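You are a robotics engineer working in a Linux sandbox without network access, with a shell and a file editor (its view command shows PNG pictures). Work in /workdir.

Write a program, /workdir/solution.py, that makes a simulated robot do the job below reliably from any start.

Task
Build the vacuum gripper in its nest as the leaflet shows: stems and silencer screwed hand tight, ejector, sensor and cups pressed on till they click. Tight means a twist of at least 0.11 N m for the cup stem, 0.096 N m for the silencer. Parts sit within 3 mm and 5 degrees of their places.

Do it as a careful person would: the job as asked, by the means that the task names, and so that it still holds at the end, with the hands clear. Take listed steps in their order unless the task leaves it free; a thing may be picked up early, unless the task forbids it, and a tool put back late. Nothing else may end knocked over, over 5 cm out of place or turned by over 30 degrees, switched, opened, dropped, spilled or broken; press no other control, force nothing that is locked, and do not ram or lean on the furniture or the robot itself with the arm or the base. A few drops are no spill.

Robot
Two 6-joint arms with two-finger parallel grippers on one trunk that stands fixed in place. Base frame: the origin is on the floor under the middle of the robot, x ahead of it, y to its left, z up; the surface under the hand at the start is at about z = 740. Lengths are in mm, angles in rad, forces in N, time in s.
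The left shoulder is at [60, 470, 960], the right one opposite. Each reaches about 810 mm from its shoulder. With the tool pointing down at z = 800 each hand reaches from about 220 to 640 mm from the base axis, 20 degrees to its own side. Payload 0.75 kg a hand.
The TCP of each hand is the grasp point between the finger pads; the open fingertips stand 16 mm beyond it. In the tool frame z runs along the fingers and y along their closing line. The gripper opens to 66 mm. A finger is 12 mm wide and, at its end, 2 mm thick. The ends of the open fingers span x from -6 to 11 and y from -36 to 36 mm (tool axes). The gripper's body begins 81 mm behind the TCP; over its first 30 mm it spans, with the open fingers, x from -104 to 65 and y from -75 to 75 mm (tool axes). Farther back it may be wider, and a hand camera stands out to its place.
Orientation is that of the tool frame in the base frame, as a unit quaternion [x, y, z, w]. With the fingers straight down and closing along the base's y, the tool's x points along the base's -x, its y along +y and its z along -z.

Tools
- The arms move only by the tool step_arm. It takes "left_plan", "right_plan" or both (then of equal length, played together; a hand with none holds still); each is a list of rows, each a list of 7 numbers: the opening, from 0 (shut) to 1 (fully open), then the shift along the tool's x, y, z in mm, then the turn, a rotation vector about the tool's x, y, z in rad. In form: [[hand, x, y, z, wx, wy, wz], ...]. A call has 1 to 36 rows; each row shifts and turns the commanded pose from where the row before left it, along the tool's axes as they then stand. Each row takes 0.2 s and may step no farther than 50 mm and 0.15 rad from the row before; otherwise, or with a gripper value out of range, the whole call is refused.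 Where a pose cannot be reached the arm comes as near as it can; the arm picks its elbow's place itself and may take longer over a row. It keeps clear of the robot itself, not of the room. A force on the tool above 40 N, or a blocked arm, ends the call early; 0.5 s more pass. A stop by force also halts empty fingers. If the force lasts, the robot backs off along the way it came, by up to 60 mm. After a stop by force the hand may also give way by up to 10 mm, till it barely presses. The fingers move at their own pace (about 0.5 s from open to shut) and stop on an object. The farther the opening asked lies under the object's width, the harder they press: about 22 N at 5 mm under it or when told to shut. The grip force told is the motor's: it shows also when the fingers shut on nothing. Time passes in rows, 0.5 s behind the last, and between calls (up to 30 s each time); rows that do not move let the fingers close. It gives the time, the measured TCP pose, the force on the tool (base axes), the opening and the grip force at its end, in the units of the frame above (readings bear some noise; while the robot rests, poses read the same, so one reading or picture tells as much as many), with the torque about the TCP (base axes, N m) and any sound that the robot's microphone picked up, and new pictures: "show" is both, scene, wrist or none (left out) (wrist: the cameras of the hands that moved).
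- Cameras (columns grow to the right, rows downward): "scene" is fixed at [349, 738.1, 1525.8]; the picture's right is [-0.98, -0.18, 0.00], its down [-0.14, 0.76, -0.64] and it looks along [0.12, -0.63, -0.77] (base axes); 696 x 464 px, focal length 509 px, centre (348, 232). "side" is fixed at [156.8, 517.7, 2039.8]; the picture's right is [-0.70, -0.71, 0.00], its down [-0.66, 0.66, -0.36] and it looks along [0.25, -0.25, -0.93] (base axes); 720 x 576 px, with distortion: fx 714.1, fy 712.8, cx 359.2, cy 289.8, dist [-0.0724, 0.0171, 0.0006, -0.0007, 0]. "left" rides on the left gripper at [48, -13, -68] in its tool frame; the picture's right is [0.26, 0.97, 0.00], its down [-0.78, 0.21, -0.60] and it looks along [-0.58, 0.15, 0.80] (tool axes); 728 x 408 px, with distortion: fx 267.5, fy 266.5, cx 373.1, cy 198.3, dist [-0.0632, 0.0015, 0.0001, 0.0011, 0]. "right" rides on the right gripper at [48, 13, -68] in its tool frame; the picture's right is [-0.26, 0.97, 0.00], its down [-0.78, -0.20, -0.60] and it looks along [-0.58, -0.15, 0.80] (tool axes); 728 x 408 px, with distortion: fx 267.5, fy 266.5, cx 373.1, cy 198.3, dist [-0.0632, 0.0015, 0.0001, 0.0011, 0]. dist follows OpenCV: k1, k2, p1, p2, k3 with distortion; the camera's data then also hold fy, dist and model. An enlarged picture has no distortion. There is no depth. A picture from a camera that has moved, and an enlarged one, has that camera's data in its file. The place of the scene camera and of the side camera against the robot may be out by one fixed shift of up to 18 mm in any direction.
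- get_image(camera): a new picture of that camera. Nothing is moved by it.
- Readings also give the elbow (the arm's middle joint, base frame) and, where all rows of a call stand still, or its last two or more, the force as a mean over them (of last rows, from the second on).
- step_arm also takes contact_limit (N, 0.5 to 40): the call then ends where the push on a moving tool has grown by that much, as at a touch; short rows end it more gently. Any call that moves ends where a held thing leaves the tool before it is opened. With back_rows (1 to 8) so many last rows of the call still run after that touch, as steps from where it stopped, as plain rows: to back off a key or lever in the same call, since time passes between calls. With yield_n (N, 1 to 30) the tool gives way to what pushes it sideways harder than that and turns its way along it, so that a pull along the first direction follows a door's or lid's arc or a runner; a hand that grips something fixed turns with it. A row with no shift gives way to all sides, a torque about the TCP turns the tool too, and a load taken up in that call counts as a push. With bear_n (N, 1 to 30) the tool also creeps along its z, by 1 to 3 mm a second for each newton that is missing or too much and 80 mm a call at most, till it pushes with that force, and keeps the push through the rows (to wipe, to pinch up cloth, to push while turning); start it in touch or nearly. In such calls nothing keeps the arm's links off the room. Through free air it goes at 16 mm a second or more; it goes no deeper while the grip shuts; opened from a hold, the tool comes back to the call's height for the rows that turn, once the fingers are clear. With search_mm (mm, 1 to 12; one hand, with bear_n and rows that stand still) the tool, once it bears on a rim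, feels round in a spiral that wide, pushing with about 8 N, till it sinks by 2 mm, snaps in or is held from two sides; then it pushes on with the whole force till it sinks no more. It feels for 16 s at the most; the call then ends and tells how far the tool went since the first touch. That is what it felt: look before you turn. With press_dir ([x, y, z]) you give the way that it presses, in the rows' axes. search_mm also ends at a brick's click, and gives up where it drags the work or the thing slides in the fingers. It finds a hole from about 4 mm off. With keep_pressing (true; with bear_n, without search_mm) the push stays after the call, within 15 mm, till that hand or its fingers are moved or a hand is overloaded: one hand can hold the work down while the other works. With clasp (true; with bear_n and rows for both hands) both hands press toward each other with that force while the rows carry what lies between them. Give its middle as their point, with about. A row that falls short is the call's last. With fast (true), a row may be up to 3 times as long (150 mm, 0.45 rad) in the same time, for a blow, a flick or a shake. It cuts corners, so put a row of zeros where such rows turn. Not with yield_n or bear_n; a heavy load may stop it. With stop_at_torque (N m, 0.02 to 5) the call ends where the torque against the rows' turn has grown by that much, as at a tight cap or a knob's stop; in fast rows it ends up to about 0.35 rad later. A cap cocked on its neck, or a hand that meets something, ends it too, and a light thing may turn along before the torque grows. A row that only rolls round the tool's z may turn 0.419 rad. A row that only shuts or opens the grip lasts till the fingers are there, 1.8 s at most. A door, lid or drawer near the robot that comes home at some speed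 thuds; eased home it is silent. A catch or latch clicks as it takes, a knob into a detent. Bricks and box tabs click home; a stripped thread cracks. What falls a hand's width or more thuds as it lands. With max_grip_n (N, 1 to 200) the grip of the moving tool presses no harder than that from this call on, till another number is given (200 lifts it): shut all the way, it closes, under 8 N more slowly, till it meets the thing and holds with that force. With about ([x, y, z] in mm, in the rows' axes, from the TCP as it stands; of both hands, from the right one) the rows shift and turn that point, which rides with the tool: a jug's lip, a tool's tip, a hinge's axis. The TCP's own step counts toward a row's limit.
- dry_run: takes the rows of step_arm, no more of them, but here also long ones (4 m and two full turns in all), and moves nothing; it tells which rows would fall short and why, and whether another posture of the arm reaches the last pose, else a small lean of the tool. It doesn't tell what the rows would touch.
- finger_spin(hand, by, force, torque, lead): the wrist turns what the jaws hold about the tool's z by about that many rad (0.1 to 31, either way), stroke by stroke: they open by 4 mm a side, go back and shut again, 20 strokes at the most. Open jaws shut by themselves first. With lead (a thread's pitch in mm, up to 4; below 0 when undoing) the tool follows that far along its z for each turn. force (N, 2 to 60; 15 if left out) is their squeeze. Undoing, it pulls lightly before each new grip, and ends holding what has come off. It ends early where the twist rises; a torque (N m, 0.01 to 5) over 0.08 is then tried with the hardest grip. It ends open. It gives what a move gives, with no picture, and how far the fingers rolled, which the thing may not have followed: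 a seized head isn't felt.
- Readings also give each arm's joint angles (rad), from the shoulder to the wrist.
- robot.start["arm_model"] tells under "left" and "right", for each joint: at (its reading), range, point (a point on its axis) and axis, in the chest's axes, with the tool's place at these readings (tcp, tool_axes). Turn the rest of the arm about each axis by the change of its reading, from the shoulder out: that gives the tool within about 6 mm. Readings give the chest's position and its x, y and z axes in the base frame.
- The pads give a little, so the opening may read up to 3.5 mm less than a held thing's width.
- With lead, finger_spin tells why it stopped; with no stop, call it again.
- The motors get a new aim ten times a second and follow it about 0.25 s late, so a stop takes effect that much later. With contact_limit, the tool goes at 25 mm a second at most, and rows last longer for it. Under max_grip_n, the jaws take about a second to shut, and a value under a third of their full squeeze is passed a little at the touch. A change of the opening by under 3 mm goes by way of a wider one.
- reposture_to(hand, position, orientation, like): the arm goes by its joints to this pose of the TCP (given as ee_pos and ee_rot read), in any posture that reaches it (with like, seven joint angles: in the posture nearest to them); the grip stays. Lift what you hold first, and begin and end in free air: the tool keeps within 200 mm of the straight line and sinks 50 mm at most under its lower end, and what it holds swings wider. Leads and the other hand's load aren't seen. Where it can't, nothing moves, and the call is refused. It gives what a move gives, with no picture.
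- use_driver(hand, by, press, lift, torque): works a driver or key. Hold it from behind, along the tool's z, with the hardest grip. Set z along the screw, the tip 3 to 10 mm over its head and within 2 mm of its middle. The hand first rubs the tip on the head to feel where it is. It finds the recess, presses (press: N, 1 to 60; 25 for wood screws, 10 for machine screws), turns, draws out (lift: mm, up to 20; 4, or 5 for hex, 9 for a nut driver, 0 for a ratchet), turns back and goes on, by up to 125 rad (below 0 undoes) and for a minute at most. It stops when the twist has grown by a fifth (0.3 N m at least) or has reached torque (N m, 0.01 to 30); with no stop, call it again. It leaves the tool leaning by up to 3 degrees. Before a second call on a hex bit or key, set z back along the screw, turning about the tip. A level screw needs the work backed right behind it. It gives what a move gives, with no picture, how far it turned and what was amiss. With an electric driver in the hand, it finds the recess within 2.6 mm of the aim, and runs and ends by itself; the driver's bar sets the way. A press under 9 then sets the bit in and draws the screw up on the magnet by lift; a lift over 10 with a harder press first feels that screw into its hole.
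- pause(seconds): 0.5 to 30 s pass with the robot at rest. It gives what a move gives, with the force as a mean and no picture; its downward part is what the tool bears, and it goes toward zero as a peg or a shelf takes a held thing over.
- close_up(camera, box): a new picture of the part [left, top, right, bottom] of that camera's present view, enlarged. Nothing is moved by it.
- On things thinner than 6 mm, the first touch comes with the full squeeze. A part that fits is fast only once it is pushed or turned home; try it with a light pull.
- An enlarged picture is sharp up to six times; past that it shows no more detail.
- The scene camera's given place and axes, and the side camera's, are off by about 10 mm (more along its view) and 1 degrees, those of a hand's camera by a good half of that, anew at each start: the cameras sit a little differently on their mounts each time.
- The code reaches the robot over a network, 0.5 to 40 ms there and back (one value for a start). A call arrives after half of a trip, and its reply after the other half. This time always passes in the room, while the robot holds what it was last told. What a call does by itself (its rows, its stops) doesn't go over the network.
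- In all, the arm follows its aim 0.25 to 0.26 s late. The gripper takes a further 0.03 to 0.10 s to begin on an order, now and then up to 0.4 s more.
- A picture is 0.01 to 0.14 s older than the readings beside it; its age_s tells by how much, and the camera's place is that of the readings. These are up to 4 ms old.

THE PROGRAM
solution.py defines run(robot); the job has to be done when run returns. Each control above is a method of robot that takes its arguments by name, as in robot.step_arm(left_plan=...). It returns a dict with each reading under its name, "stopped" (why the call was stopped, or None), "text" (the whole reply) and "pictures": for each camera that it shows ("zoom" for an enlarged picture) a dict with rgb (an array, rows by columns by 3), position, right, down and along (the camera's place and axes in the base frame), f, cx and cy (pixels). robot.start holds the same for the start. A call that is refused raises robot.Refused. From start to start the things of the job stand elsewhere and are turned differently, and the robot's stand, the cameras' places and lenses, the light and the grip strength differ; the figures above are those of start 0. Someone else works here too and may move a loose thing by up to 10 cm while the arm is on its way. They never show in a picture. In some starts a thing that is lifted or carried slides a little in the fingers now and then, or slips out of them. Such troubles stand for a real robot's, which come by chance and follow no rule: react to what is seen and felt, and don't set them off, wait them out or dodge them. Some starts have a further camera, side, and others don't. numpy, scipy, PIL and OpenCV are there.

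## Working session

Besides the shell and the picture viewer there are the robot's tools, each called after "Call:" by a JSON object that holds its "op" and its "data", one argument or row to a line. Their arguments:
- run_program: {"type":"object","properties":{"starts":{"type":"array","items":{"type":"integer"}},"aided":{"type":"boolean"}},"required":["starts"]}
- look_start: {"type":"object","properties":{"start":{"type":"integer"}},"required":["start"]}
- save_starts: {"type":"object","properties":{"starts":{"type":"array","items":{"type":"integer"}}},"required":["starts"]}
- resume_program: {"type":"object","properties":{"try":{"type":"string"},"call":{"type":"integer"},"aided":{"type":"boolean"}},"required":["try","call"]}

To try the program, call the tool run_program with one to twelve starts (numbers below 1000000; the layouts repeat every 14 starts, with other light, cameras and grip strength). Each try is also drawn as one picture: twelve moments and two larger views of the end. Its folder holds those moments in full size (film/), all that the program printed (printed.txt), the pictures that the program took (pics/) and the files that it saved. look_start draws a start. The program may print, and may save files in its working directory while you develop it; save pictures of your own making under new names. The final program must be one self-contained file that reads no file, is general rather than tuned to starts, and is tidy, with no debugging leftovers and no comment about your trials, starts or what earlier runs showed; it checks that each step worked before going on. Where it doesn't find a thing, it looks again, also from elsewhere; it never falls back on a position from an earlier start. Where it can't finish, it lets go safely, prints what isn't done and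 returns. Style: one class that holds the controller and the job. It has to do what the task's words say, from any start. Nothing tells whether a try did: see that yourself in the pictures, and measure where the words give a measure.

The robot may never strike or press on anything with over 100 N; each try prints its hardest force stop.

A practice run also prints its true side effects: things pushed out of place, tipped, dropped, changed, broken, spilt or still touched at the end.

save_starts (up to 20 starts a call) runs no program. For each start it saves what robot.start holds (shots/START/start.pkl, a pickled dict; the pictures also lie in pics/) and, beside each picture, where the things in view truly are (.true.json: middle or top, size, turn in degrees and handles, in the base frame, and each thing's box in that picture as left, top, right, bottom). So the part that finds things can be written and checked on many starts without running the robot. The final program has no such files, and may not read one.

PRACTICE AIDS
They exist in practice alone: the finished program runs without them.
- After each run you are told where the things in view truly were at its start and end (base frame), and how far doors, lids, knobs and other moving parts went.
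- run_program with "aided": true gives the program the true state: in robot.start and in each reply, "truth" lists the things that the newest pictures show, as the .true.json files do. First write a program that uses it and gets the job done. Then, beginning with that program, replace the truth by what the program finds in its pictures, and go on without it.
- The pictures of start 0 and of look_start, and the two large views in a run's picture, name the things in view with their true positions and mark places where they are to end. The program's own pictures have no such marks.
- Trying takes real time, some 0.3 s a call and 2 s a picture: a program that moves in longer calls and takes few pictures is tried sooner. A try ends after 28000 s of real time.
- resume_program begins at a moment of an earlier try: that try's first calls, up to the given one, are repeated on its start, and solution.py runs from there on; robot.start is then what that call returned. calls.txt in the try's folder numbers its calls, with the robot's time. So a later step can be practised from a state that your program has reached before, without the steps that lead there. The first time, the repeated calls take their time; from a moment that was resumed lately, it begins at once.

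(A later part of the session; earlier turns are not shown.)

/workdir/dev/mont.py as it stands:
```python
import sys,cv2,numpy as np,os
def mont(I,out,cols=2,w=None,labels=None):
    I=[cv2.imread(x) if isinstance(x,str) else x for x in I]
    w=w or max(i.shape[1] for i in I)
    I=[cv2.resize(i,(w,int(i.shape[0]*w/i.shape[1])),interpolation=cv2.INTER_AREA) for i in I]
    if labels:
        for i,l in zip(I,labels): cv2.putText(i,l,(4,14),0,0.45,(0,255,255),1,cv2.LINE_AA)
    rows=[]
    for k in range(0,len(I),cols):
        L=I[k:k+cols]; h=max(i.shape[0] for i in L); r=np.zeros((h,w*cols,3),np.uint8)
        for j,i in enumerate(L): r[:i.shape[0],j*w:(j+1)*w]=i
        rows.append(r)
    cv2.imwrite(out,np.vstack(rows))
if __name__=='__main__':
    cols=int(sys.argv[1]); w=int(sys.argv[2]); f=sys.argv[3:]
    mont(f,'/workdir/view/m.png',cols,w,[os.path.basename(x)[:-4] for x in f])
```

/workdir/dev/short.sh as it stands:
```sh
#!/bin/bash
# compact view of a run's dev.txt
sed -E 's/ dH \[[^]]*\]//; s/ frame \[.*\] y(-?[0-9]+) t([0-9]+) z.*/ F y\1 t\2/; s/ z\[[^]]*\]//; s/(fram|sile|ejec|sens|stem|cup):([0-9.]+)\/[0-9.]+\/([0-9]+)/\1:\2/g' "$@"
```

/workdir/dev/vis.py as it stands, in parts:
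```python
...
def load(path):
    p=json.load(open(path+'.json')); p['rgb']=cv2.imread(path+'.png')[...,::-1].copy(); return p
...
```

```bash
cd /workdir; d=$(ls -d runs/*_start1 | tail -1); echo $d; dev/short.sh $d/dev.txt | cut -c1-190
```

```text
runs/030_start1
#6 t7 senses []
#10 t10  fingers fram:0.99 fram:0.93 [-3.1 -3.3 -3.1 0.6 -0.8 -0.7]
#19 t22 calibrated left fram:0.99 fram:0.99 fram:1.00 fram:0.98 [-0.0 0.8 -1.2 -3.3 -0.9 1.5] [537.2 160.7 794.3 0.0 0.0 0.9] [524, 150, 771] y-90 t0
#19 t22 senses [2016, 1443, 1434, 1680, 1892, 1349, 1318, 1648]
#25 t29  fingers fram:0.93 fram:0.89 [1.6 -6.8 5.8 0.1 -0.3 -0.1]
#34 t40 calibrated right fram:0.93 fram:0.98 fram:0.97 fram:0.99 [-0.0 -0.2 0.4 -0.4 0.9 3.0] [520.9 149.2 794.5 0.0 0.0 -0.1] [524, 150, 771] y-90 t0
#34 t40 CHECKPOINT silencer [0. 0.] real 61
#40 t47  identify left silencer [635.1 431.3 778.0] stem:0.18 sile:0.65 [639.2 431.8 758.3] [630, 419, 770] y-104 t0
#40 t47  take left lean 0 turn 56
#48 t58   guide [-0.6 1.4 1.5] -> [0.3 -0.2 -0.5] in 2
#51 t61  taken w 16.4 sile:0.79 sile:0.77 [0.6 0.3 0.6 -0.6 -1.1 -13.5] [-0.7 0.0 -0.8] [627, 421, 823] y-104 t1
#51 t61 CHECKPOINT held real 99
#51 t61  engage lean 0 [-100.0 0.0 100.0]
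#55 t67   mouth fram:0.99 sile:0.74 fram:0.65 tip [-1.1 0.5 16.6] tilt [-0.1 -0.1] dF [-0.1 -0.1 -0.2] ft 0.5 [523, 150, 829] y170 t0
#58 t70   mouth sile:0.74 fram:0.61 tip [0.4 0.4 5.3] tilt [-0.3 0.1] dF [-0.0 -0.1 -0.1] ft 0.6 [525, 150, 818] y170 t0
#68 t78   guide [0.4 0.4 5.0] -> [-0.2 0.2 -0.7] in 10
#74 t84   press 3 False 6 [0.6 -0.1 -2.6] [-12.6, 7.1, 9.3]
#75 t84   mouth sile:0.72 fram:0.74 tip [-0.2 0.6 -2.9] tilt [-0.4 0.2] dF [0.5 -0.3 -0.2] ft 0.9 [524, 150, 810] y170 t0
#96 t145   screw 4.17 turns 3 -3 1 0 4 6 4 3 4 3 4 0 25 23
#103 t155   height 0.45 fram:1.00 fram:0.67 sile:0.74 [524, 150, 806] y170 t0 F y-91 t0
#105 t158 CHECKPOINT ejector [ 0. 43.] real 266
#109 t162  identify left ejector [645.3 482.5 778.0] ejec:0.82 [651.3 484.8 758.1] [643, 472, 764] y-104 t0
#109 t162  take left lean 0 turn 68
#128 t181   guide [1.1 -0.6 2.7] -> [-0.7 0.2 -1.1] in 13
#131 t185  taken w 20.3 ejec:0.77 ejec:0.84 [0.1 -0.2 0.7 -0.9 -0.3 -0.1] [-0.2 -0.2 -0.8] [640, 473, 818] y-104 t0
#131 t185 CHECKPOINT held real 304
#131 t185  engage lean 0 [-100.0 -52.0 -4.0]
#135 t192   mouth fram:0.97 ejec:0.84 fram:0.65 tip [-1.9 -4.1 16.2] tilt [0.7 -0.3] dF [-0.2 0.2 1.3] ft 0.3 [522, 189, 829] y105 t1
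#140 t196   mouth ejec:0.86 fram:0.67 tip [-0.3 1.1 3.7] tilt [-0.1 -1.4] dF [0.0 -0.4 -0.6] ft 0.6 [524, 194, 817] y105 t1
#142 t198   guide [-0.3 1.2 3.4] -> [-0.1 0.1 -0.6] in 2
#145 t200   press 3 False 3 [0.3 0.0 -3.8] [-4.0, 1.8, 3.9]
#146 t200   mouth ejec:0.86 fram:0.58 tip [0.3 0.3 -3.6] tilt [-0.2 -1.3] dF [-0.1 -0.1 -0.4] ft 0.7 [525, 193, 809] y106 t0
#151 t206    !! step_arm snap None
#151 t206   press 24 True 5 [-0.0 0.3 -9.9] [-2.2, 1.3, 14.2]
#158 t212   height -0.66 fram:0.98 fram:0.63 ejec:0.77 [525, 193, 800] y105 t1 F y-91 t0
#160 t217 CHECKPOINT sensor [  0. -43.] real 361
#164 t221  identify left sensor [630.8 378.9 778.0] sens:0.73 [626.9 379.4 758.1] [617, 367, 766] y-103 t0
#164 t221  take left lean 0 turn -36
#170 t229   guide [0.2 0.7 3.4] -> [-0.6 0.4 -0.8] in 1
#173 t232  taken w 16.4 sens:0.70 sens:0.83 [0.6 -0.8 0.6 -0.4 -0.1 0.2] [-0.9 -0.4 -0.4] [618, 368, 821] y-103 t0
#173 t232 CHECKPOINT held real 384
#173 t232  engage lean 0 [-100.0 -68.0 -36.0]
#177 t237   mouth fram:0.91 sens:0.81 fram:0.65 tip [-0.9 0.6 15.4] tilt [-0.4 -0.8] dF [-1.7 1.1 0.2] ft 0.6 [523, 108, 829] y-163 t0
#182 t242   mouth sens:0.81 fram:0.79 tip [0.7 0.5 5.0] tilt [0.4 -0.5] dF [-0.3 0.0 0.2] ft 0.2 [524, 108, 818] y-162 t1
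#196 t253   guide [0.7 0.5 4.7] -> [1.4 1.0 2.0] in 14
#197 t254   press 3 False 1 [1.2 2.2 -3.4] [-4.8, 3.8, 2.2]
#198 t254   mouth sens:0.84 fram:0.74 tip [2.5 2.9 -0.6] tilt [1.3 0.8] dF [0.1 -0.3 -0.5] ft 0.2 [526, 111, 813] y-162 t2
#201 t255   mouth fram:0.98 sens:0.82 fram:0.64 tip [1.4 7.6 2.0] tilt [2.1 0.5] dF [-1.9 -0.1 -0.5] ft 0.2 [525, 115, 815] y-162 t2
#208 t262   mouth sens:0.80 fram:0.77 tip [0.7 0.2 4.6] tilt [0.1 0.5] dF [0.0 0.3 0.2] ft 0.4 [524, 107, 817] y-162 t1
#222 t272   guide [0.7 0.2 4.3] -> [1.4 0.2 3.5] in 14
#223 t273   press 3 False 1 [-0.4 0.4 -5.0] [-9.9, 7.2, -0.1]
#224 t273   mouth sens:0.84 fram:0.77 tip [-0.0 0.0 -1.3] tilt [1.5 1.8] dF [0.8 0.2 0.2] ft 0.3 [524, 108, 812] y-162 t2
#227 t275   mouth fram:0.96 sens:0.83 fram:0.76 tip [-0.7 1.9 6.2] tilt [1.9 1.3] dF [-1.1 0.0 -0.3] ft 0.4 [524, 109, 819] y-162 t2
#239 t284   mouth sens:0.86 fram:0.82 tip [-1.4 -0.2 3.7] tilt [0.5 1.0] dF [0.3 -0.1 0.2] ft 0.3 [523, 107, 817] y-162 t1
#253 t296   guide [-1.2 0.6 3.4] -> [0.1 -0.1 1.6] in 14
#254 t297   press 3 False 1 [-0.4 0.6 -5.1] [0.6, -1.3, 4.2]
#255 t297   mouth sens:0.78 fram:0.83 tip [0.1 0.0 -2.9] tilt [0.5 1.3] dF [-0.7 -0.2 -0.3] ft 0.3 [524, 107, 810] y-162 t1
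#259 t301    !! step_arm snap None
#259 t301   press 20 True 4 [0.2 -0.1 -7.9] [-0.2, -0.9, 9.6]
#266 t308   height 0.42 fram:0.99 fram:0.69 sens:0.85 [524, 107, 802] y-162 t1 F y-90 t0
#268 t312 CHECKPOINT stem [ 49. -78.] real 547
#272 t317  identify left stem [473.5 383.2 778.0] stem:0.72 sile:0.27 [478.2 382.8 759.5] [468, 373, 771] y-82 t0
#272 t317  take left lean 25 turn -64
#281 t329   guide [1.8 -0.5 5.1] -> [0.1 0.4 0.9] in 3
#284 t332  taken w 20.5 stem:0.67 stem:0.69 [-0.1 -0.1 -2.1 -0.2 0.3 1.1] [-0.6 -0.2 -1.0] [470, 373, 826] y-82 t0
#284 t332 CHECKPOINT held real 577
#284 t332  engage lean 25 [-44.0 12.0 44.0]
#288 t337   mouth fram:0.96 stem:0.74 fram:0.45 tip [2.4 0.1 15.9] tilt [0.3 0.1] dF [-0.7 0.2 1.6] ft 0.6 [575, 72, 831] y-30 t0
#291 t340   mouth stem:0.74 fram:0.59 tip [1.0 0.3 3.7] tilt [0.9 0.1] dF [-0.6 0.6 -0.6] ft 0.6 [573, 73, 820] y-29 t0
#305 t351   guide [0.9 0.3 3.4] -> [0.3 0.7 -1.1] in 14
#307 t353   press 3 False 2 [-0.1 -0.9 -3.8] [-4.5, 1.5, 3.0]
#308 t353   mouth stem:0.76 fram:0.63 tip [0.6 -0.7 -5.4] tilt [1.0 0.5] dF [-0.1 0.9 1.0] ft 0.2 [573, 73, 811] y-30 t1
#348 t474   screw 4.31 turns 12 10 11 7 9 9 9 1 9 9 6 10 8 0 8 0 8 1 15 14 41 12 42
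#355 t483   height -0.06 fram:1.00 fram:0.66 stem:0.63 [572, 71, 807] y-30 t0 F y-91 t0
#357 t487 CHECKPOINT stem [-49. -78.] real 863
#361 t491  identify left stem [483.0 337.3 778.0] stem:0.72 sile:0.30 [486.0 335.9 758.9] [475, 326, 771] y-82 t0
#361 t491  take left lean 0 turn 0
#369 t499   guide [2.9 0.3 3.2] -> [0.3 0.4 0.3] in 2
#372 t502  taken w 20.5 stem:0.64 stem:0.67 [-0.2 0.1 -0.6 0.1 -0.6 -0.2] [-0.2 -0.2 -0.6] [477, 327, 825] y-82 t0
#372 t502 CHECKPOINT held real 889
#372 t502  engage lean 0 [-100.0 0.0 100.0]
#376 t507   mouth fram:0.97 stem:0.74 fram:0.75 tip [-1.7 -1.1 13.9] tilt [0.2 0.1] dF [-1.4 0.8 0.6] ft 0.2 [472, 72, 829] y-107 t0
#379 t510   mouth stem:0.70 fram:0.73 tip [1.0 -0.1 5.2] tilt [-0.6 -0.2] dF [-0.5 0.4 -0.6] ft 0.5 [475, 73, 820] y-107 t0
#386 t516   guide [1.1 -0.1 4.9] -> [0.1 0.1 -0.4] in 7
#387 t517   press 3 False 1 [-0.4 0.3 -3.3] [-5.0, 4.0, 0.9]
#388 t517   mouth stem:0.71 fram:0.64 tip [-0.0 0.1 -3.2] tilt [-0.4 -0.3] dF [-0.3 0.4 -0.2] ft 0.4 [473, 73, 812] y-107 t0
#409 t576   screw 4.17 turns 5 4 4 5 6 7 6 2 3 2 2 4 26 26
#416 t586   height 0.01 fram:0.88 fram:0.73 stem:0.80 [474, 73, 807] y-110 t0 F y-91 t0
#418 t591 CHECKPOINT stem [49. 78.] real 1055
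#422 t594  identify left stem [468.4 428.3 778.0] stem:0.67 sile:0.33 [471.5 430.5 758.3] [462, 421, 771] y-82 t0
#422 t594  take left lean 0 turn -44
#428 t602   guide [1.3 0.1 4.3] -> [0.6 0.6 0.4] in 1
#431 t606  taken w 20.8 stem:0.73 stem:0.71 [0.7 -0.8 1.2 -0.1 -0.2 0.4] [-0.4 -0.4 -0.9] [460, 422, 824] y-82 t0
#431 t606 CHECKPOINT held real 1086
#431 t606  engage lean 0 [-100.0 0.0 100.0]
#435 t610   mouth fram:0.96 stem:0.72 fram:0.45 tip [-2.4 2.3 18.3] tilt [0.1 -0.5] dF [1.5 -0.8 -0.2] ft 0.1 [572, 229, 833] y-56 t0
#438 t612   mouth stem:0.69 fram:0.47 tip [1.0 0.0 2.5] tilt [-0.2 -0.3] dF [-0.6 0.6 0.4] ft 0.2 [575, 227, 818] y-56 t1
#449 t621   guide [1.0 0.0 2.2] -> [-0.5 -0.1 -0.7] in 11
#450 t622   press 3 False 1 [0.0 0.5 -4.5] [-8.3, 2.6, 2.0]
#451 t622   mouth stem:0.70 fram:0.57 tip [-0.2 0.1 -5.3] tilt [0.4 -0.3] dF [-0.4 0.4 0.4] ft 0.2 [574, 228, 811] y-56 t0
#475 t689    !! step_arm None stopped in row 4 (left hand): the held thing left the tool; the commanded pose is now the measured one
#475 t689   screw 4.31 turns 4 3 8 7 3 6 7 1 4 7 9 5 29 13 10 -2
#475 t689 TROUBLE the left arm stopped: stopped in row 4 (left hand): the held thing left the tool; the commanded pose is now the measured one
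#478 t694 CHECKPOINT stem [49. 78.] real 1246
#482 t696   height 0.68 fram:0.93 fram:0.87 stem:0.70 [572, 229, 807] y-52 t0 F y-89 t0
#486 t707   screw 4.58 turns 30 -3
#486 t707 TROUBLE the stem is not in the fingers
#488 t710 CHECKPOINT stem [49. 78.] real 1271
#492 t713   height 0.71 fram:0.93 fram:0.86 stem:0.71 [572, 229, 807] y-54 t0 F y-89 t0
#496 t724    !! step_arm None stopped in row 4 (left hand): the held thing left the tool; the commanded pose is now the measured one
#496 t724   screw 4.72 turns 27 -3
#496 t724 TROUBLE the left arm stopped: stopped in row 4 (left hand): the held thing left the tool; the commanded pose is now the measured one
#499 t729 CHECKPOINT stem [49. 78.] real 1295
#503 t731   height 0.88 fram:0.99 fram:0.86 stem:0.64 [572, 229, 807] y-55 t0 F y-89 t0
#507 t742    !! step_arm None stopped in row 4 (left hand): the held thing left the tool; the commanded pose is now the measured one
#507 t742   screw 4.86 turns 30 -5
#507 t742 TROUBLE the left arm stopped: stopped in row 4 (left hand): the held thing left the tool; the commanded pose is now the measured one
#510 t747 CHECKPOINT stem [49. 78.] real 1319
#514 t749   height 0.80 fram:0.95 fram:0.86 stem:0.72 [572, 229, 807] y-54 t0 F y-89 t0
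#519 t761   screw 5.28 turns 15 31 29
#526 t769   height 0.85 fram:0.97 fram:0.84 stem:0.71 [574, 227, 807] y-56 t0 F y-91 t0
#528 t773 CHECKPOINT stem [-49.  78.] real 1363
#532 t776  identify left stem [460.6 476.7 778.0] stem:0.71 sile:0.35 [463.9 478.0 758.4] [455, 469, 771] y-82 t0
#532 t776  take left lean 0 turn 0
#538 t784   guide [0.8 1.4 3.6] -> [1.1 0.0 1.0] in 1
#541 t787  taken w 20.5 stem:0.75 stem:0.71 [-1.7 0.1 -1.6 0.1 0.5 -0.2] [-0.4 0.3 -0.2] [455, 470, 825] y-82 t0
#541 t787 CHECKPOINT held real 1390
#541 t787  engage lean 0 [-100.0 0.0 100.0]
#545 t791   mouth fram:0.89 stem:0.74 fram:0.75 tip [-1.4 -2.1 16.2] tilt [-0.8 0.6] dF [2.0 1.2 2.1] ft 0.8 [475, 227, 832] y-112 t0
#550 t796   mouth stem:0.71 fram:0.69 tip [0.5 1.1 5.2] tilt [-0.5 0.5] dF [-0.4 -0.5 -0.9] ft 0.9 [477, 230, 821] y-112 t0
#564 t807   guide [0.5 1.0 4.9] -> [-0.8 1.1 -0.4] in 14
#568 t811   press 3 False 4 [0.4 -0.9 -5.5] [-4.2, 1.9, 4.5]
#569 t811   mouth stem:0.71 fram:0.76 tip [0.0 -0.2 -5.0] tilt [-0.4 0.1] dF [-0.1 0.5 -0.6] ft 0.8 [476, 229, 811] y-110 t0
#590 t871   screw 4.17 turns 9 1 -2 1 7 9 2 -2 -1 -1 1 -4 26 31
#597 t880   height 0.90 fram:0.99 fram:0.87 stem:0.72 [476, 229, 807] y-110 t0 F y-91 t0
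#599 t885 CHECKPOINT cup [ 49. -78.] real 1556
#605 t891  identify right cup [555.6 -160.1 778.0] cup:0.73 [552.7 -160.8 758.9] [557, -160, 773] y-107 t0
#608 t894  take right lean 0 turn 8
#618 t906   guide [-0.0 -1.4 2.9] -> [0.3 0.5 -0.2] in 5
#621 t909  taken w 30.4 cup:0.80 cup:0.78 [0.0 -0.1 1.5 -0.7 0.2 -0.3] [0.1 0.3 0.2] [556, -160, 825] y-109 t1
#634 t923   press 1.5 False 6 [1.1 0.7 -2.1] [2.4, 0.1, 0.3]
#637 t928  set down [380.0 0.0 740.0] cup:0.80
#642 t934  identify left cup [395.3 13.9 778.0] cup:0.71 [399.7 10.2 739.8] [384, 2, 755] y-94 t0
#642 t934  take left lean 20 turn 0
#657 t948   guide [1.2 0.9 2.8] -> [-0.0 0.0 0.5] in 10
#660 t951  taken w 31.7 cup:0.78 cup:0.79 [1.0 0.2 -0.4 0.9 -1.4 -1.8] [-0.7 0.5 0.1] [384, 2, 813] y-94 t1
#660 t951 CHECKPOINT held real 1666
#660 t951  engage lean 20 [-24.0 0.0 24.0]
#663 t954   mouth fram:0.88 cup:0.79 fram:0.72 tip [3.7 0.0 27.0] tilt [-0.4 0.3] dF [-2.1 -0.1 -0.3] ft 0.1 [575, 71, 869] y-78 t0
#668 t959   mouth cup:0.80 fram:0.68 tip [0.1 0.8 4.9] tilt [-0.2 0.2] dF [0.3 -0.5 0.2] ft 0.1 [571, 72, 847] y-78 t0
#682 t971   guide [0.1 0.8 4.6] -> [-1.0 0.5 -2.1] in 14
#684 t973    !! step_arm snap None
#684 t973   press 3 True 2 [0.9 -0.4 -7.5] [6.5, -5.5, 7.3]
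#685 t973   mouth cup:0.83 fram:0.70 tip [0.3 -0.1 -9.2] tilt [-0.4 0.7] dF [-0.3 0.3 -0.1] ft 0.1 [572, 71, 833] y-78 t1
#685 t973   press 12 True 0 [0.0 0.0 0.0] None
#692 t980   height -0.83 fram:0.00 fram:0.53 cup:0.75 [572, 71, 833] y-78 t0 F y-91 t0
#692 t980 CHECKPOINT cup [-49. -78.] real 1729
#698 t988  identify right cup [535.1 -223.7 778.0] cup:0.65 [533.0 -223.3 759.5] [537, -223, 773] y-107 t0
#701 t992  take right lean 0 turn 0
#708 t1001   guide [-0.8 0.1 4.1] -> [-0.1 -0.5 0.5] in 2
#711 t1005  taken w 32.0 cup:0.80 cup:0.80 [0.5 0.5 -0.6 0.3 0.2 0.0] [-0.2 -0.4 -0.5] [537, -223, 827] y-107 t0
#716 t1011   press 1.5 True 0 [0.0 0.0 0.0] [1.6, -0.2, 0.0]
#719 t1016  set down [380.0 0.0 740.0] cup:0.80
#724 t1022  identify left cup [395.0 13.2 778.0] cup:0.73 [399.2 9.7 739.8] [383, 1, 755] y-79 t0
#724 t1022  take left lean 20 turn 0
#732 t1031   guide [0.7 2.2 2.1] -> [0.8 -0.6 1.1] in 3
#735 t1034  taken w 29.9 cup:0.77 cup:0.79 [-0.2 1.4 -0.7 1.0 -0.7 -0.9] [-0.5 0.2 -0.1] [384, 4, 809] y-78 t0
#735 t1034 CHECKPOINT held real 1816
#735 t1034  engage lean 20 [-100.0 0.0 100.0]
#738 t1037   mouth fram:0.99 cup:0.81 fram:0.74 tip [1.0 0.4 16.7] tilt [0.1 0.5] dF [-1.6 1.1 0.4] ft 0.7 [475, 73, 859] y-67 t0
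#741 t1040   mouth cup:0.82 fram:0.70 tip [0.7 0.1 3.7] tilt [0.3 0.2] dF [-0.2 0.0 0.0] ft 0.5 [474, 73, 846] y-68 t1
#744 t1043   guide [0.7 0.1 3.4] -> [0.4 0.2 0.3] in 3
#746 t1045   press 3 False 2 [0.4 -0.6 -3.2] [-1.2, 0.5, 3.8]
#747 t1045   mouth cup:0.81 fram:0.69 tip [0.5 -0.3 -2.6] tilt [0.4 0.2] dF [0.3 -0.2 0.0] ft 0.4 [474, 72, 840] y-68 t1
#750 t1049    !! step_arm snap None
#750 t1049   press 12 True 3 [0.9 -0.5 -6.1] [1.5, -1.6, 5.7]
#757 t1056   height -0.71 fram:0.97 fram:0.63 cup:0.73 [475, 72, 833] y-68 t0 F y-90 t0
#757 t1056 CHECKPOINT cup [49. 78.] real 1867
#763 t1064  identify right cup [579.5 -100.7 778.0] cup:0.79 [572.7 -98.2 759.4] [576, -97, 773] y-107 t0
#766 t1068  take right lean 15 turn 0
#774 t1078   guide [-0.6 -1.0 2.9] -> [0.3 -0.5 -0.5] in 2
#777 t1081  taken w 31.2 cup:0.73 cup:0.79 [0.7 0.2 1.1 -0.1 -0.5 0.2] [-0.2 0.3 -0.4] [576, -98, 827] y-108 t0
#782 t1088   press 1.5 True 0 [0.0 0.0 0.0] [1.8, -0.9, -1.2]
#785 t1092  set down [380.0 0.0 740.0] cup:0.81
#790 t1099  identify left cup [395.4 13.2 778.0] cup:0.78 [399.4 9.9 740.6] [384, 1, 755] y-88 t0
#790 t1099  take left lean 20 turn 0
#799 t1108   guide [1.3 1.5 3.3] -> [-0.5 0.1 0.6] in 4
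#802 t1112  taken w 31.2 cup:0.75 cup:0.77 [1.2 -0.1 0.1 0.4 -1.6 -0.8] [0.0 -0.1 -0.9] [385, 1, 812] y-87 t1
#802 t1112 CHECKPOINT held real 1957
#802 t1112  engage lean 20 [-100.0 0.0 100.0]
#805 t1115   mouth fram:0.96 cup:0.78 fram:0.69 tip [-1.7 1.1 18.6] tilt [-0.1 0.2] dF [0.2 -0.1 0.8] ft 0.1 [572, 229, 861] y-59 t0
#811 t1120   mouth cup:0.80 fram:0.67 tip [0.4 0.7 3.6] tilt [-0.3 0.2] dF [0.1 -0.2 -0.2] ft 0.2 [573, 228, 846] y-59 t0
#813 t1123   guide [0.4 0.6 3.3] -> [0.1 -0.1 -0.6] in 2
#815 t1125   press 3 False 2 [0.7 -0.1 -4.4] [-3.9, 1.1, 3.3]
#816 t1125   mouth cup:0.82 fram:0.59 tip [0.5 -0.2 -4.7] tilt [-0.0 0.2] dF [0.1 -0.1 0.1] ft 0.2 [574, 227, 838] y-59 t0
#819 t1128    !! step_arm snap None
#819 t1128   press 12 True 3 [0.2 -0.1 -4.9] [-5.1, 2.2, 5.2]
#826 t1136   height 0.19 fram:0.92 fram:0.76 cup:0.76 [574, 227, 833] y-59 t0 F y-91 t0
#826 t1136 CHECKPOINT cup [-49.  78.] real 2013
#832 t1144  identify right cup [593.7 -33.0 778.0] cup:0.77 [592.4 -35.2 758.7] [596, -34, 773] y-107 t0
#835 t1147  take right lean 35 turn 0
#851 t1164   guide [-0.0 0.3 3.7] -> [0.1 0.4 1.1] in 6
#854 t1167  taken w 31.2 cup:0.74 cup:0.84 [1.0 0.2 -0.6 0.1 -0.8 0.4] [0.3 -0.2 0.3] [598, -34, 833] y-108 t1
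#860 t1174   press 1.5 True 0 [0.0 0.0 0.0] [1.6, -0.8, -1.5]
#863 t1179  set down [380.0 0.0 740.0] cup:0.84
#868 t1185  identify left cup [395.8 13.1 778.0] cup:0.75 [398.7 10.1 740.5] [384, 1, 755] y-117 t0
#868 t1185  take left lean 20 turn 0
#871 t1189  taken w 55.9 cup:0.11 None None [416, 25, 755] y-119 t4
#871 t1189 TROUBLE the cup is no longer there
#873 t1194 CHECKPOINT cup [-49.  78.] real 2102
#879 t1201  identify right cup [438.0 26.9 778.0] cup:0.22 False [435, 40, 755] y-68 t83
#880 t1201  identify right cup [835.4 234.7 778.0] cup:0.28 False [574, 227, 833] y-59 t0
#884 t1205  identify right cup [442.0 30.7 778.0] cup:0.18 False [435, 40, 755] y-68 t83
#885 t1205  identify right cup [838.5 235.1 778.0] cup:0.26 False [574, 227, 833] y-59 t0
#889 t1209  identify right cup [431.3 23.0 778.0] cup:0.26 False [435, 40, 755] y-68 t83
#895 t1216  identify left cup [454.8 64.9 778.0] cup:0.15 False [474, 73, 833] y-68 t0
#901 t1223  identify right cup [427.6 31.3 778.0] cup:0.28 False [435, 40, 755] y-68 t83
#907 t1230  identify left cup [442.1 55.7 778.0] cup:0.21 False [435, 40, 755] y-68 t83
#926 t1249  identify right cup [420.4 27.0 778.0] cup:0.29 False [435, 40, 755] y-68 t83
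#932 t1255  identify left cup [853.6 4.4 778.0] cup:0.00 False [572, 71, 833] y-77 t0
#950 t1272  identify right cup [438.8 27.1 778.0] cup:0.20 False [435, 40, 755] y-68 t83
#951 t1272  identify right cup [837.5 238.0 778.0] cup:0.30 False [574, 227, 833] y-59 t0
#955 t1276  identify right cup [442.6 31.0 778.0] cup:0.13 False [435, 40, 755] y-68 t83
#956 t1276  identify right cup [760.6 -81.9 778.0] cup:0.15 False [572, 71, 833] y-77 t0
#957 t1276  identify right cup [840.8 237.3 778.0] cup:0.28 False [574, 227, 833] y-59 t0
#957 t1276 TROUBLE no cup is found within reach
#957 t1276 CHECKPOINT cup [-49.  78.] real 2239
#961 t1281  identify right cup [439.5 27.8 778.0] cup:0.14 False [435, 40, 755] y-68 t83
#962 t1281  identify right cup [835.6 238.2 778.0] cup:0.30 False [574, 227, 833] y-59 t0
#966 t1285  identify right cup [441.6 30.2 778.0] cup:0.11 False [435, 40, 755] y-68 t83
#967 t1285  identify right cup [837.5 234.4 778.0] cup:0.29 False [574, 227, 833] y-59 t0
#971 t1289  identify right cup [431.7 23.3 778.0] cup:0.23 False [435, 40, 755] y-68 t83
#982 t1302  identify right cup [427.1 30.9 778.0] cup:0.27 False [435, 40, 755] y-68 t83
#988 t1308  identify left cup [441.8 55.7 778.0] cup:0.15 False [435, 40, 755] y-68 t83
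#1007 t1328  identify right cup [420.3 26.7 778.0] cup:0.31 False [435, 40, 755] y-68 t83
#1013 t1334  identify left cup [853.9 3.5 778.0] cup:0.00 False [572, 71, 833] y-77 t0
#1031 t1351  identify right cup [439.2 27.6 778.0] cup:0.15 False [435, 40, 755] y-68 t83
#1032 t1351  identify right cup [836.4 237.7 778.0] cup:0.29 False [574, 227, 833] y-59 t0
#1036 t1355  identify right cup [441.4 30.0 778.0] cup:0.15 False [435, 40, 755] y-68 t83
#1037 t1355  identify right cup [840.6 235.4 778.0] cup:0.27 False [574, 227, 833] y-59 t0
#1037 t1355 TROUBLE no cup is found within reach
#1037 t1355 CHECKPOINT cup [-49.  78.] real 2358
#1041 t1360  identify right cup [439.0 27.6 778.0] cup:0.17 False [435, 40, 755] y-68 t83
#1042 t1360  identify right cup [835.8 238.0 778.0] cup:0.28 False [574, 227, 833] y-59 t0
#1046 t1364  identify right cup [441.8 29.6 778.0] cup:0.15 False [435, 40, 755] y-68 t83
#1047 t1364  identify right cup [839.3 235.6 778.0] cup:0.26 False [574, 227, 833] y-59 t0
#1051 t1368  identify right cup [432.2 23.5 778.0] cup:0.24 False [435, 40, 755] y-68 t83
#1062 t1381  identify right cup [427.2 31.3 778.0] cup:0.26 False [435, 40, 755] y-68 t83
#1068 t1388  identify left cup [441.6 55.8 778.0] cup:0.20 False [435, 40, 755] y-68 t83
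#1074 t1395  identify right cup [440.9 6.0 778.0] cup:0.26 False [435, 40, 755] y-68 t83
#1088 t1408  identify right cup [421.2 27.0 778.0] cup:0.28 False [435, 40, 755] y-68 t83
#1094 t1414  identify left cup [852.2 4.8 778.0] cup:0.00 False [572, 71, 833] y-77 t0
#1112 t1431  identify right cup [438.6 26.8 778.0] cup:0.18 False [435, 40, 755] y-68 t83
#1113 t1431  identify right cup [836.1 236.7 778.0] cup:0.30 False [574, 227, 833] y-59 t0
#1117 t1435  identify right cup [441.5 29.8 778.0] cup:0.15 False [435, 40, 755] y-68 t83
#1118 t1435  identify right cup [840.1 236.1 778.0] cup:0.33 False [574, 227, 833] y-59 t0
#1118 t1435 TROUBLE no cup is found within reach
#1118 t1435 CHECKPOINT cup [-49.  78.] real 2495
#1122 t1440  identify right cup [438.9 27.6 778.0] cup:0.19 False [435, 40, 755] y-68 t83
#1123 t1440  identify right cup [835.2 236.5 778.0] cup:0.27 False [574, 227, 833] y-59 t0
#1127 t1443  identify right cup [442.5 31.3 778.0] cup:0.15 False [435, 40, 755] y-68 t83
#1128 t1443  identify right cup [840.3 237.2 778.0] cup:0.31 False [574, 227, 833] y-59 t0
#1132 t1448  identify right cup [432.7 23.7 778.0] cup:0.24 False [435, 40, 755] y-68 t83
#1143 t1460  identify right cup [427.5 31.3 778.0] cup:0.25 False [435, 40, 755] y-68 t83
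#1149 t1467  identify left cup [441.9 55.9 778.0] cup:0.17 False [435, 40, 755] y-68 t83
#1168 t1487  identify right cup [421.1 27.1 778.0] cup:0.30 False [435, 40, 755] y-68 t83
#1174 t1493  identify left cup [851.0 5.9 778.0] cup:0.00 False [572, 71, 833] y-77 t0
#1192 t1510  identify right cup [439.3 27.9 778.0] cup:0.17 False [435, 40, 755] y-68 t83
#1193 t1510  identify right cup [834.8 235.7 778.0] cup:0.31 False [574, 227, 833] y-59 t0
#1197 t1514  identify right cup [442.4 30.9 778.0] cup:0.11 False [435, 40, 755] y-68 t83
#1198 t1514  identify right cup [838.6 234.2 778.0] cup:0.31 False [574, 227, 833] y-59 t0
#1198 t1514 TROUBLE no cup is found within reach
```

```bash
cd /workdir; d=runs/030_start1; ls $d/pics | sed -n '/^08[6-8]/p' | head -30; ls $d/pics | tail -3; ls $d/pics | wc -l; ls $d/o08[6-8]*; grep -E '^#8(6[0-9]|7[0-9]) ' $d/moves.txt | cut -c1-200; python3 - <<'EOF'
import pickle
L=pickle.load(open('/workdir/runs/030_start1/log.pkl','rb'))
for e in L:
    if 860<=e['n']<=880:
        r=e['r']; T=[(t['centre'],t['tilt']) for t in r.get('truth') or [] if 'suction' in t['name'] and t['centre'][2]<800]
        print(e['n'],e['call'],r.get('time'),r.get('left_ee_pos'),r.get('right_ee_pos'),r.get('heard'),T)
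EOF
```

```text
088_zoom.json
088_zoom.png
996_left.png
999_left.json
999_left.png
560
runs/030_start1/o0863_set.jpg
runs/030_start1/o0868_id.jpg
runs/030_start1/o0871_take.jpg
runs/030_start1/o0879_id.jpg
runs/030_start1/o0880_id.jpg
runs/030_start1/o0884_id.jpg
runs/030_start1/o0885_id.jpg
runs/030_start1/o0889_id.jpg
#860 creep guide 1 want [0.0 0.0 0.0 -6.3 -5.5 0.0] miss [-0.0 -0.0 0.4 -3.9 1.4 3.6] tcp [0.3 -0.4 0.0]
#861 creep let_go 2 want [0.0 0.0 0.0 0.0 0.0 0.0] miss [0.2 -0.0 0.1 -4.7 -0.1 2.3] tcp [0.2 0.1 0.2]
#862 grip let_go 4 want [-0.2 0.0 -0.1 4.7 0.1 -2.3] miss [0.2 0.8 -1.2 8.2 4.0 0.4] tcp [-0.4 -0.5 -0.6]
#863 rise let_go 7 want [-0.1 -89.2 1.0 111.5 65.8 -126.3] miss [0.1 -6.9 1.4 0.7 3.7 5.5] tcp [0.2 -0.2 3.2]
#864 travel park 12 want [-419.8 -662.1 367.5 678.1 710.6 -1114.4] miss [2.2 -7.1 2.9 0.5 1.1 0.9] tcp [-1.4 0.0 1.6]
#865 jump left 0.7s lag [3.4 14.4 2.1 0.0 -2.1 3.9] moved [0.2 0.4 0.3 -0.5 0.8 0.1] trim [0.3 -3.4 4.2 -0.8 -3.9 0.6]
#866 travel visit 10 want [628.1 743.7 -1009.6 2.2 269.0 -28.0] miss [4.4 2.4 -8.9 1.7 13.1 3.6] tcp [-2.5 -1.0 1.4]
#869 jump left 1.6s lag [4.6 4.4 9.3 -1.9 7.3 6.6] moved [-1.7 0.1 -0.5 1.5 -1.8 -1.9] trim [0.3 -3.4 2.6 -0.5 -2.3 1.3]
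#870 travel take 8 want [-16.6 161.2 263.4 -3.1 -778.1 21.3] miss [-3.0 -2.8 -1.4 -2.3 9.7 4.1] tcp [1.0 2.0 1.4]
#872 creep recove 3 want [0.0 0.0 0.0 0.0 0.0 0.0] miss [1.2 1.0 2.7 -1.8 2.3 2.5] tcp [-1.2 0.9 -1.6]
#873 rise recove 13 want [-0.2 -129.8 -100.0 0.2 229.8 -0.8] miss [-2.2 -4.8 4.7 3.3 -4.5 -8.0] tcp [0.5 0.5 1.4]
#874 jump left 1.2s lag [-1.4 30.9 20.6 3.2 -5.1 -5.9] moved [0.2 -0.5 -0.8 -2.2 -3.7 0.0] trim [0.3 -4.9 3.2 -0.5 -1.6 1.3]
#875 travel park 12 want [-610.5 -765.5 852.9 2.7 259.7 2.2] miss [1.4 -4.3 -3.5 0.5 1.9 -1.1] tcp [0.5 -0.7 2.2]
#876 jump right 0.8s lag [1.5 13.0 9.7 -1.9 -1.2 1.0] moved [-0.0 -0.2 -0.1 0.0 0.1 0.0] trim [0.1 -3.2 3.1 0.7 -4.7 -0.5]
#877 travel visit 9 want [-0.6 817.8 -1268.4 3.3 292.4 -22.1] miss [2.5 -6.3 17.1 -4.6 -1.9 3.0] tcp [-2.3 -1.1 -1.9]
860 step_arm 1174.2 [317.7, 373.2, 960.6] [381.2, 5.5, 772.1] None [([384.0, 1.0, 758.0], 1)]
861 step_arm 1175.1 [317.7, 373.2, 960.6] [381.4, 5.6, 772.3] None [([384.0, 1.0, 758.0], 1)]
862 step_arm 1176.8 [317.8, 373.2, 960.7] [380.8, 5.0, 771.5] None [([384.0, 1.0, 755.0], 0)]
863 step_arm 1178.8 [317.8, 373.2, 960.7] [381.4, 4.8, 817.1] None [([384.0, 1.0, 755.0], 0)]
864 step_arm 1182.0 [317.8, 373.2, 960.8] [331.9, -256.0, 961.9] None [([384.0, 1.0, 755.0], 0)]
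865 reposture_to 1182.7 [317.6, 373.3, 960.6] [331.7, -256.2, 961.9] None [([384.0, 1.0, 755.0], 0)]
866 step_arm 1185.3 [339.2, 56.0, 960.1] [331.0, -256.6, 961.8] None [([384.0, 1.0, 755.0], 0)]
867 get_image None None None None [([384.0, 1.0, 755.0], 0)]
868 close_up None None None None [([384.0, 1.0, 755.0], 0)]
869 reposture_to 1186.9 [339.9, 55.9, 960.2] [330.8, -256.7, 961.8] None [([384.0, 1.0, 755.0], 0)]
870 step_arm 1189.0 [390.2, 12.2, 815.0] [330.6, -256.9, 961.9] None [([401.0, 14.0, 755.0], 1)]
871 close_up None None None None [([416.0, 25.0, 755.0], 4)]
872 step_arm 1190.6 [389.0, 13.1, 813.4] [330.5, -257.0, 961.9] None [([435.0, 40.0, 755.0], 83)]
873 step_arm 1193.8 [388.2, 12.8, 907.7] [330.6, -257.3, 962.0] None [([435.0, 40.0, 755.0], 83)]
874 reposture_to 1195.0 [389.0, 12.2, 908.5] [330.6, -257.4, 962.0] None [([435.0, 40.0, 755.0], 83)]
875 step_arm 1197.9 [318.2, 372.3, 960.7] [330.4, -257.5, 962.1] None [([435.0, 40.0, 755.0], 83)]
876 reposture_to 1198.7 [318.0, 372.3, 960.7] [330.4, -257.5, 962.2] None [([435.0, 40.0, 755.0], 83)]
877 step_arm 1201.0 [317.4, 372.8, 960.5] [522.7, -106.3, 959.7] None [([435.0, 40.0, 755.0], 83)]
878 get_image None None None None [([435.0, 40.0, 755.0], 83)]
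879 close_up None None None None [([435.0, 40.0, 755.0], 83)]
880 close_up None None None None [([435.0, 40.0, 755.0], 83)]
```

```bash
cd /workdir; d=runs/030_start1; python3 dev/mont.py 3 520 $d/o0868_id.jpg $d/o0871_take.jpg $d/o0879_id.jpg $d/o0884_id.jpg $d/o0889_id.jpg $d/o0880_id.jpg && echo ok
```

```text
ok
```

View /workdir/view/m.png

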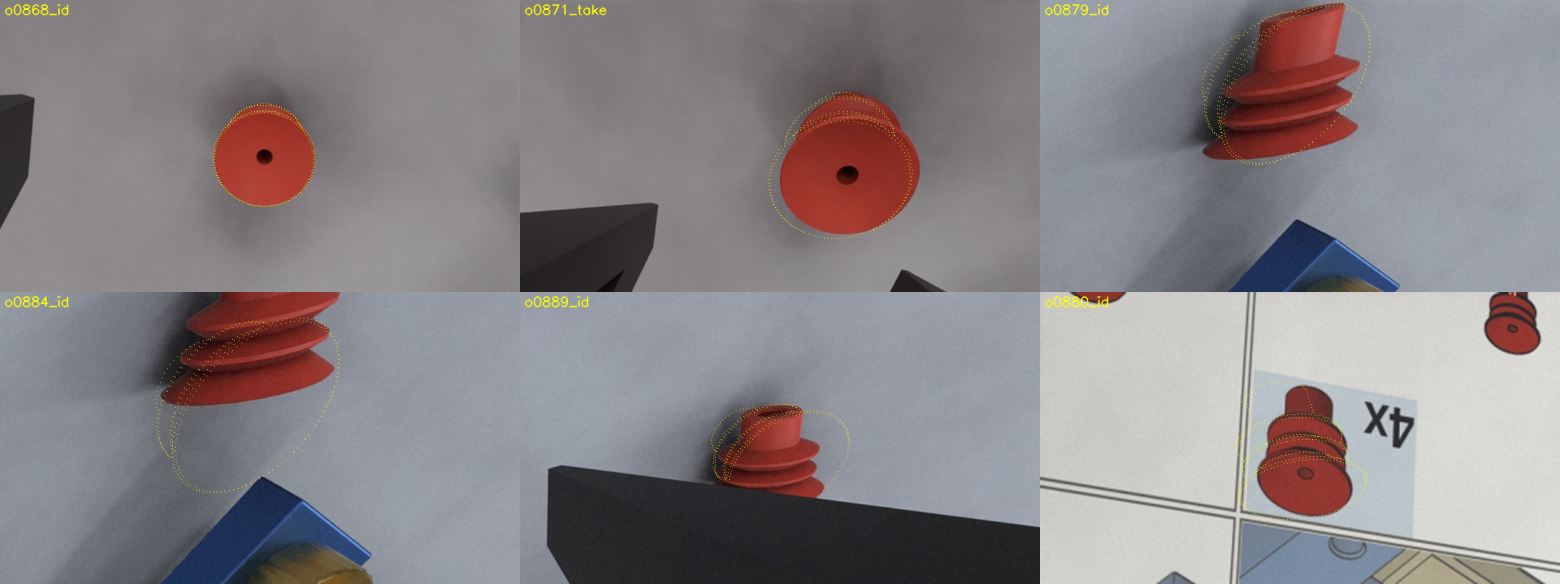

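```bash
cd /workdir; d=runs/030_start1; grep -E '^#(18[3-9]|19[0-9]|20[0-1]|55[1-9]|56[0-4]|66[89]|67[0-9]|68[0-2]) ' $d/moves.txt | sed -E 's/ creep//; s/ tcp/ t/' | cut -c1-150; python3 - <<'EOF'
import pickle,numpy as np
L=pickle.load(open('/workdir/runs/030_start1/log.pkl','rb'))
for e in L:
    if e['n'] in (60,141,185,295,380,440,555,670,742,812): print(e['n'],e['r'].get('left_joint angles'))
m=L[0]['r']['arm_model']['left']; print(np.round(m['range'],2).tolist())
EOF
```

```text
#183 guide 1 want [0.0 3.8 0.0 3.6 -4.6 0.0] miss [-0.9 5.7 -3.1 -1.5 -2.6 -0.5] t [0.8 0.4 -2.5]
#184 guide 1 want [0.0 0.0 0.0 3.6 4.7 0.0] miss [-0.0 12.0 -19.0 -3.6 17.2 1.4] t [-0.5 1.3 -1.4]
#185 guide 1 want [0.0 0.0 0.0 3.7 -4.6 0.0] miss [0.4 8.4 -15.1 0.1 2.8 0.2] t [1.0 -1.0 -0.5]
#186 guide 1 want [0.0 0.0 0.0 -1.1 7.1 0.0] miss [1.2 12.8 -24.3 -2.4 11.8 0.3] t [0.5 -0.7 -0.3]
#187 guide 1 want [0.0 0.0 0.0 0.0 3.9 0.0] miss [0.9 -1.2 2.7 -2.3 -5.5 -0.3] t [0.5 -0.5 -0.1]
#188 guide 1 want [0.0 0.0 0.0 0.0 3.8 0.0] miss [-0.0 -2.3 8.4 0.1 -10.6 -0.7] t [0.6 -0.5 -1.1]
#189 guide 1 want [0.0 -1.6 0.0 0.0 5.3 0.0] miss [0.1 0.3 0.9 0.0 -4.5 0.0] t [0.5 -0.4 -0.5]
#190 guide 1 want [0.0 -0.8 0.0 0.0 3.9 0.0] miss [-0.3 -9.7 15.7 0.2 -4.7 -0.2] t [-0.6 0.7 1.1]
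#191 guide 1 want [0.0 0.0 0.0 0.0 -5.4 0.0] miss [0.1 0.0 1.0 -0.2 5.6 0.1] t [-1.1 0.8 -0.3]
#192 guide 1 want [0.0 0.0 0.0 0.0 -6.2 0.0] miss [-0.1 1.4 -3.5 0.1 7.7 -0.5] t [-0.8 0.6 0.2]
#193 guide 1 want [0.0 0.0 0.0 0.0 -5.4 0.0] miss [-2.4 1.3 -8.7 0.1 6.7 -1.6] t [1.0 1.0 1.8]
#194 guide 1 want [0.0 0.0 0.0 5.8 -1.1 0.0] miss [0.2 1.1 -7.9 0.9 2.6 0.2] t [0.5 -0.8 1.7]
#195 guide 1 want [0.0 0.0 0.0 -1.3 2.4 0.0] miss [-2.2 -0.6 -2.2 1.3 0.3 -2.0] t [1.0 0.6 1.0]
#196 guide 1 want [0.0 1.1 0.0 4.2 1.1 0.0] miss [-2.0 -3.1 7.4 -1.7 -4.7 -0.3] t [0.8 1.3 -0.4]
#197 press 2 want [0.0 3.0 0.0 -0.0 -2.1 0.0] miss [-4.7 -2.2 9.8 1.3 -6.8 -4.6] t [1.2 2.2 -1.6]
#199 rise engage 2 want [-0.0 2.0 -33.8 -0.0 32.3 1.0] miss [-3.6 1.5 20.1 -0.8 -7.4 0.4] t [-0.8 3.4 -6.8]
#551 guide 2 want [0.0 5.1 0.0 5.6 -7.1 0.0] miss [-0.1 0.0 0.7 -0.4 -0.3 -0.4] t [-0.1 0.2 -0.2]
#552 guide 2 want [0.0 4.5 0.0 0.0 0.0 0.0] miss [0.2 1.0 0.5 -3.6 -0.2 3.2] t [0.0 0.6 -0.6]
#553 guide 1 want [0.0 0.0 0.0 3.8 -0.9 0.0] miss [0.3 5.5 -7.8 0.1 6.2 0.2] t [0.5 -0.5 -0.7]
#554 guide 1 want [0.0 0.0 0.0 0.0 3.3 0.0] miss [0.8 -0.3 0.5 -5.3 -2.0 3.9] t [0.5 0.4 0.0]
#555 guide 1 want [0.0 0.0 0.0 2.7 1.5 0.0] miss [-0.9 0.1 -0.4 2.5 -1.3 -0.5] t [0.3 -0.2 0.0]
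#556 guide 1 want [0.0 0.0 0.0 0.0 1.8 0.0] miss [-0.1 0.2 0.0 0.3 -1.9 -1.3] t [0.3 -0.2 -0.1]
#557 guide 1 want [0.0 0.0 0.0 0.0 1.9 0.0] miss [-0.1 0.0 0.3 -0.0 -1.8 -0.0] t [0.2 -0.1 -0.1]
#558 guide 1 want [0.0 -2.7 0.0 0.0 0.0 0.0] miss [0.4 -1.2 -0.4 -2.3 3.7 -0.3] t [-0.3 0.4 0.7]
#559 guide 1 want [0.0 0.0 0.0 1.0 -1.7 0.0] miss [0.1 -0.6 0.2 -1.0 0.1 0.0] t [0.1 0.1 0.2]
#560 guide 1 want [0.0 1.9 0.0 0.0 0.0 0.0] miss [-0.2 -1.8 -1.7 -1.2 3.4 0.4] t [0.2 0.2 1.3]
#561 guide 1 want [0.0 0.0 0.0 2.3 -1.7 0.0] miss [0.3 -0.2 -2.2 -2.2 4.4 0.2] t [0.0 0.2 0.7]
#562 guide 1 want [0.0 0.0 0.0 1.4 -1.7 0.0] miss [-0.0 0.2 -0.2 -1.4 0.8 -0.0] t [0.0 0.3 -0.0]
#563 guide 2 want [0.0 4.1 0.0 0.0 0.0 0.0] miss [-0.1 0.5 0.0 -4.4 -0.2 1.0] t [0.4 0.7 -0.3]
#564 guide 1 want [0.0 0.0 0.0 5.9 0.0 0.0] miss [-0.1 1.1 -1.4 -2.6 5.9 0.2] t [-0.5 0.9 -0.2]
#669 guide 1 want [0.0 3.9 0.0 3.6 -6.3 0.0] miss [0.5 -5.1 10.8 0.2 -5.9 7.3] t [-0.7 0.1 -0.3]
#670 guide 1 want [0.0 0.0 0.0 -2.1 -3.0 0.0] miss [-0.0 0.6 -0.0 -1.7 2.0 -0.0] t [-0.2 0.5 -0.5]
#671 guide 1 want [0.0 0.0 0.0 1.7 -2.0 0.0] miss [0.3 -1.0 17.5 -0.4 -16.1 1.7] t [-0.5 0.3 -4.7]
#672 guide 2 want [0.0 -4.2 0.0 0.0 0.0 0.0] miss [-0.3 4.7 -0.8 1.2 1.2 -0.3] t [-0.5 0.3 -2.9]
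#673 guide 2 want [0.0 -4.4 0.0 0.0 0.0 0.0] miss [0.0 0.1 0.9 0.4 -0.9 -0.1] t [-0.1 -0.0 -0.3]
#674 guide 1 want [0.0 0.0 0.0 -1.3 1.3 0.0] miss [0.1 0.2 -1.2 -0.4 10.4 -0.0] t [-1.4 1.0 -0.4]
#675 guide 1 want [0.0 0.0 0.0 0.0 -9.4 0.0] miss [-0.2 -0.1 -1.2 2.2 4.9 0.4] t [-0.7 0.1 0.2]
#676 guide 1 want [0.0 0.0 0.0 -1.5 -3.9 0.0] miss [-0.2 0.5 -1.6 -5.4 4.2 -0.1] t [0.2 1.2 -0.1]
#677 guide 1 want [0.0 0.0 0.0 6.0 -2.9 0.0] miss [0.3 -1.6 1.9 1.1 -8.5 3.0] t [0.9 -1.1 0.9]
#678 guide 1 want [0.0 0.0 0.0 -2.1 6.9 0.0] miss [-0.0 0.3 -0.3 -0.5 8.0 0.2] t [-1.1 0.9 -0.6]
#679 guide 1 want [0.0 0.0 0.0 0.0 -7.7 0.0] miss [-0.3 -0.4 -0.0 0.8 2.5 0.3] t [-0.3 0.3 0.1]
#680 guide 1 want [0.0 0.0 0.0 0.0 -2.4 0.0] miss [0.0 0.3 -1.4 -0.0 3.1 0.0] t [-0.3 0.2 0.1]
#681 guide 1 want [0.0 0.0 0.0 0.0 -1.9 0.0] miss [0.0 -1.5 7.2 1.7 -12.2 -0.5] t [0.6 -0.8 -0.8]
#682 guide 1 want [0.0 0.0 0.0 0.0 6.2 0.0] miss [0.1 -1.5 9.5 -0.5 -4.7 -0.1] t [-0.8 0.6 -2.2]
60 [0.583, 0.93, 0.0, 0.848, 0.033, 1.386, -0.012]
141 [0.517, 0.806, 0.0, 1.079, 0.052, 1.276, -0.939]
185 [0.637, 1.129, 0.0, 0.452, 0.059, 1.6, -1.21]
295 [0.658, 0.942, 0.0, 0.873, -0.051, 0.939, 0.274]
380 [0.737, 1.002, 0.0, 0.716, 0.051, 1.461, -0.033]
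440 [0.412, 0.962, 0.0, 0.808, 0.061, 1.405, -0.03]
555 [0.492, 0.628, 0.0, 1.433, 0.065, 1.108, -0.026]
670 [0.625, 0.998, 0.0, 0.658, 0.093, 1.155, -0.033]
742 [0.728, 0.665, 0.0, 1.295, 0.087, 0.862, -0.049]
812 [0.403, 0.653, 0.0, 1.319, 0.103, 0.86, -0.066]
[[-3.05, 3.05], [-1.82, 1.22], [0.0, 0.0], [0.03, 3.11], [-3.05, 3.05], [-1.83, 2.2], [-3.05, 3.05]]
```

```bash
cd /workdir; d=runs/030_start1; ls $d/pics | grep -E '^(87[0-9]|88[0-9]|89[0-9]|90[0-9])_.*png' | tr '\n' ' '; ls $d/film | tr '\n' ' '; python3 dev/mont.py 2 728 $d/pics/878_right.png $d/pics/906_left.png $d/pics/888_right.png $d/pics/894_left.png && echo ok
```

```text
875_zoom.png 884_left.png 885_zoom.png 890_right.png 891_zoom.png 894_right.png 897_zoom.png 00_0s.png 01_52s.png 02_91s.png 03_155s.png 04_239s.png 05_366s.png 06_507s.png 07_702s.png 08_867s.png 09_1068s.png 10_1249s.png 11_1520s.png [ WARN:0@0.010] global loadsave.cpp:275 findDecoder imread_('runs/030_start1/pics/878_right.png'): can't open/read file: check file path/integrity
[ WARN:0@0.011] global loadsave.cpp:275 findDecoder imread_('runs/030_start1/pics/906_left.png'): can't open/read file: check file path/integrity
[ WARN:0@0.011] global loadsave.cpp:275 findDecoder imread_('runs/030_start1/pics/888_right.png'): can't open/read file: check file path/integrity
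[ WARN:0@0.011] global loadsave.cpp:275 findDecoder imread_('runs/030_start1/pics/894_left.png'): can't open/read file: check file path/integrity
Traceback (most recent call last):
  File "/workdir/dev/mont.py", line 16, in <module>
    mont(f,'/workdir/view/m.png',cols,w,[os.path.basename(x)[:-4] for x in f])
    ~~~~^^^^^^^^^^^^^^^^^^^^^^^^^^^^^^^^^^^^^^^^^^^^^^^^^^^^^^^^^^^^^^^^^^^^^^
  File "/workdir/dev/mont.py", line 5, in mont
    I=[cv2.resize(i,(w,int(i.shape[0]*w/i.shape[1])),interpolation=cv2.INTER_AREA) for i in I]
                           ^^^^^^^
AttributeError: 'NoneType' object has no attribute 'shape'
```

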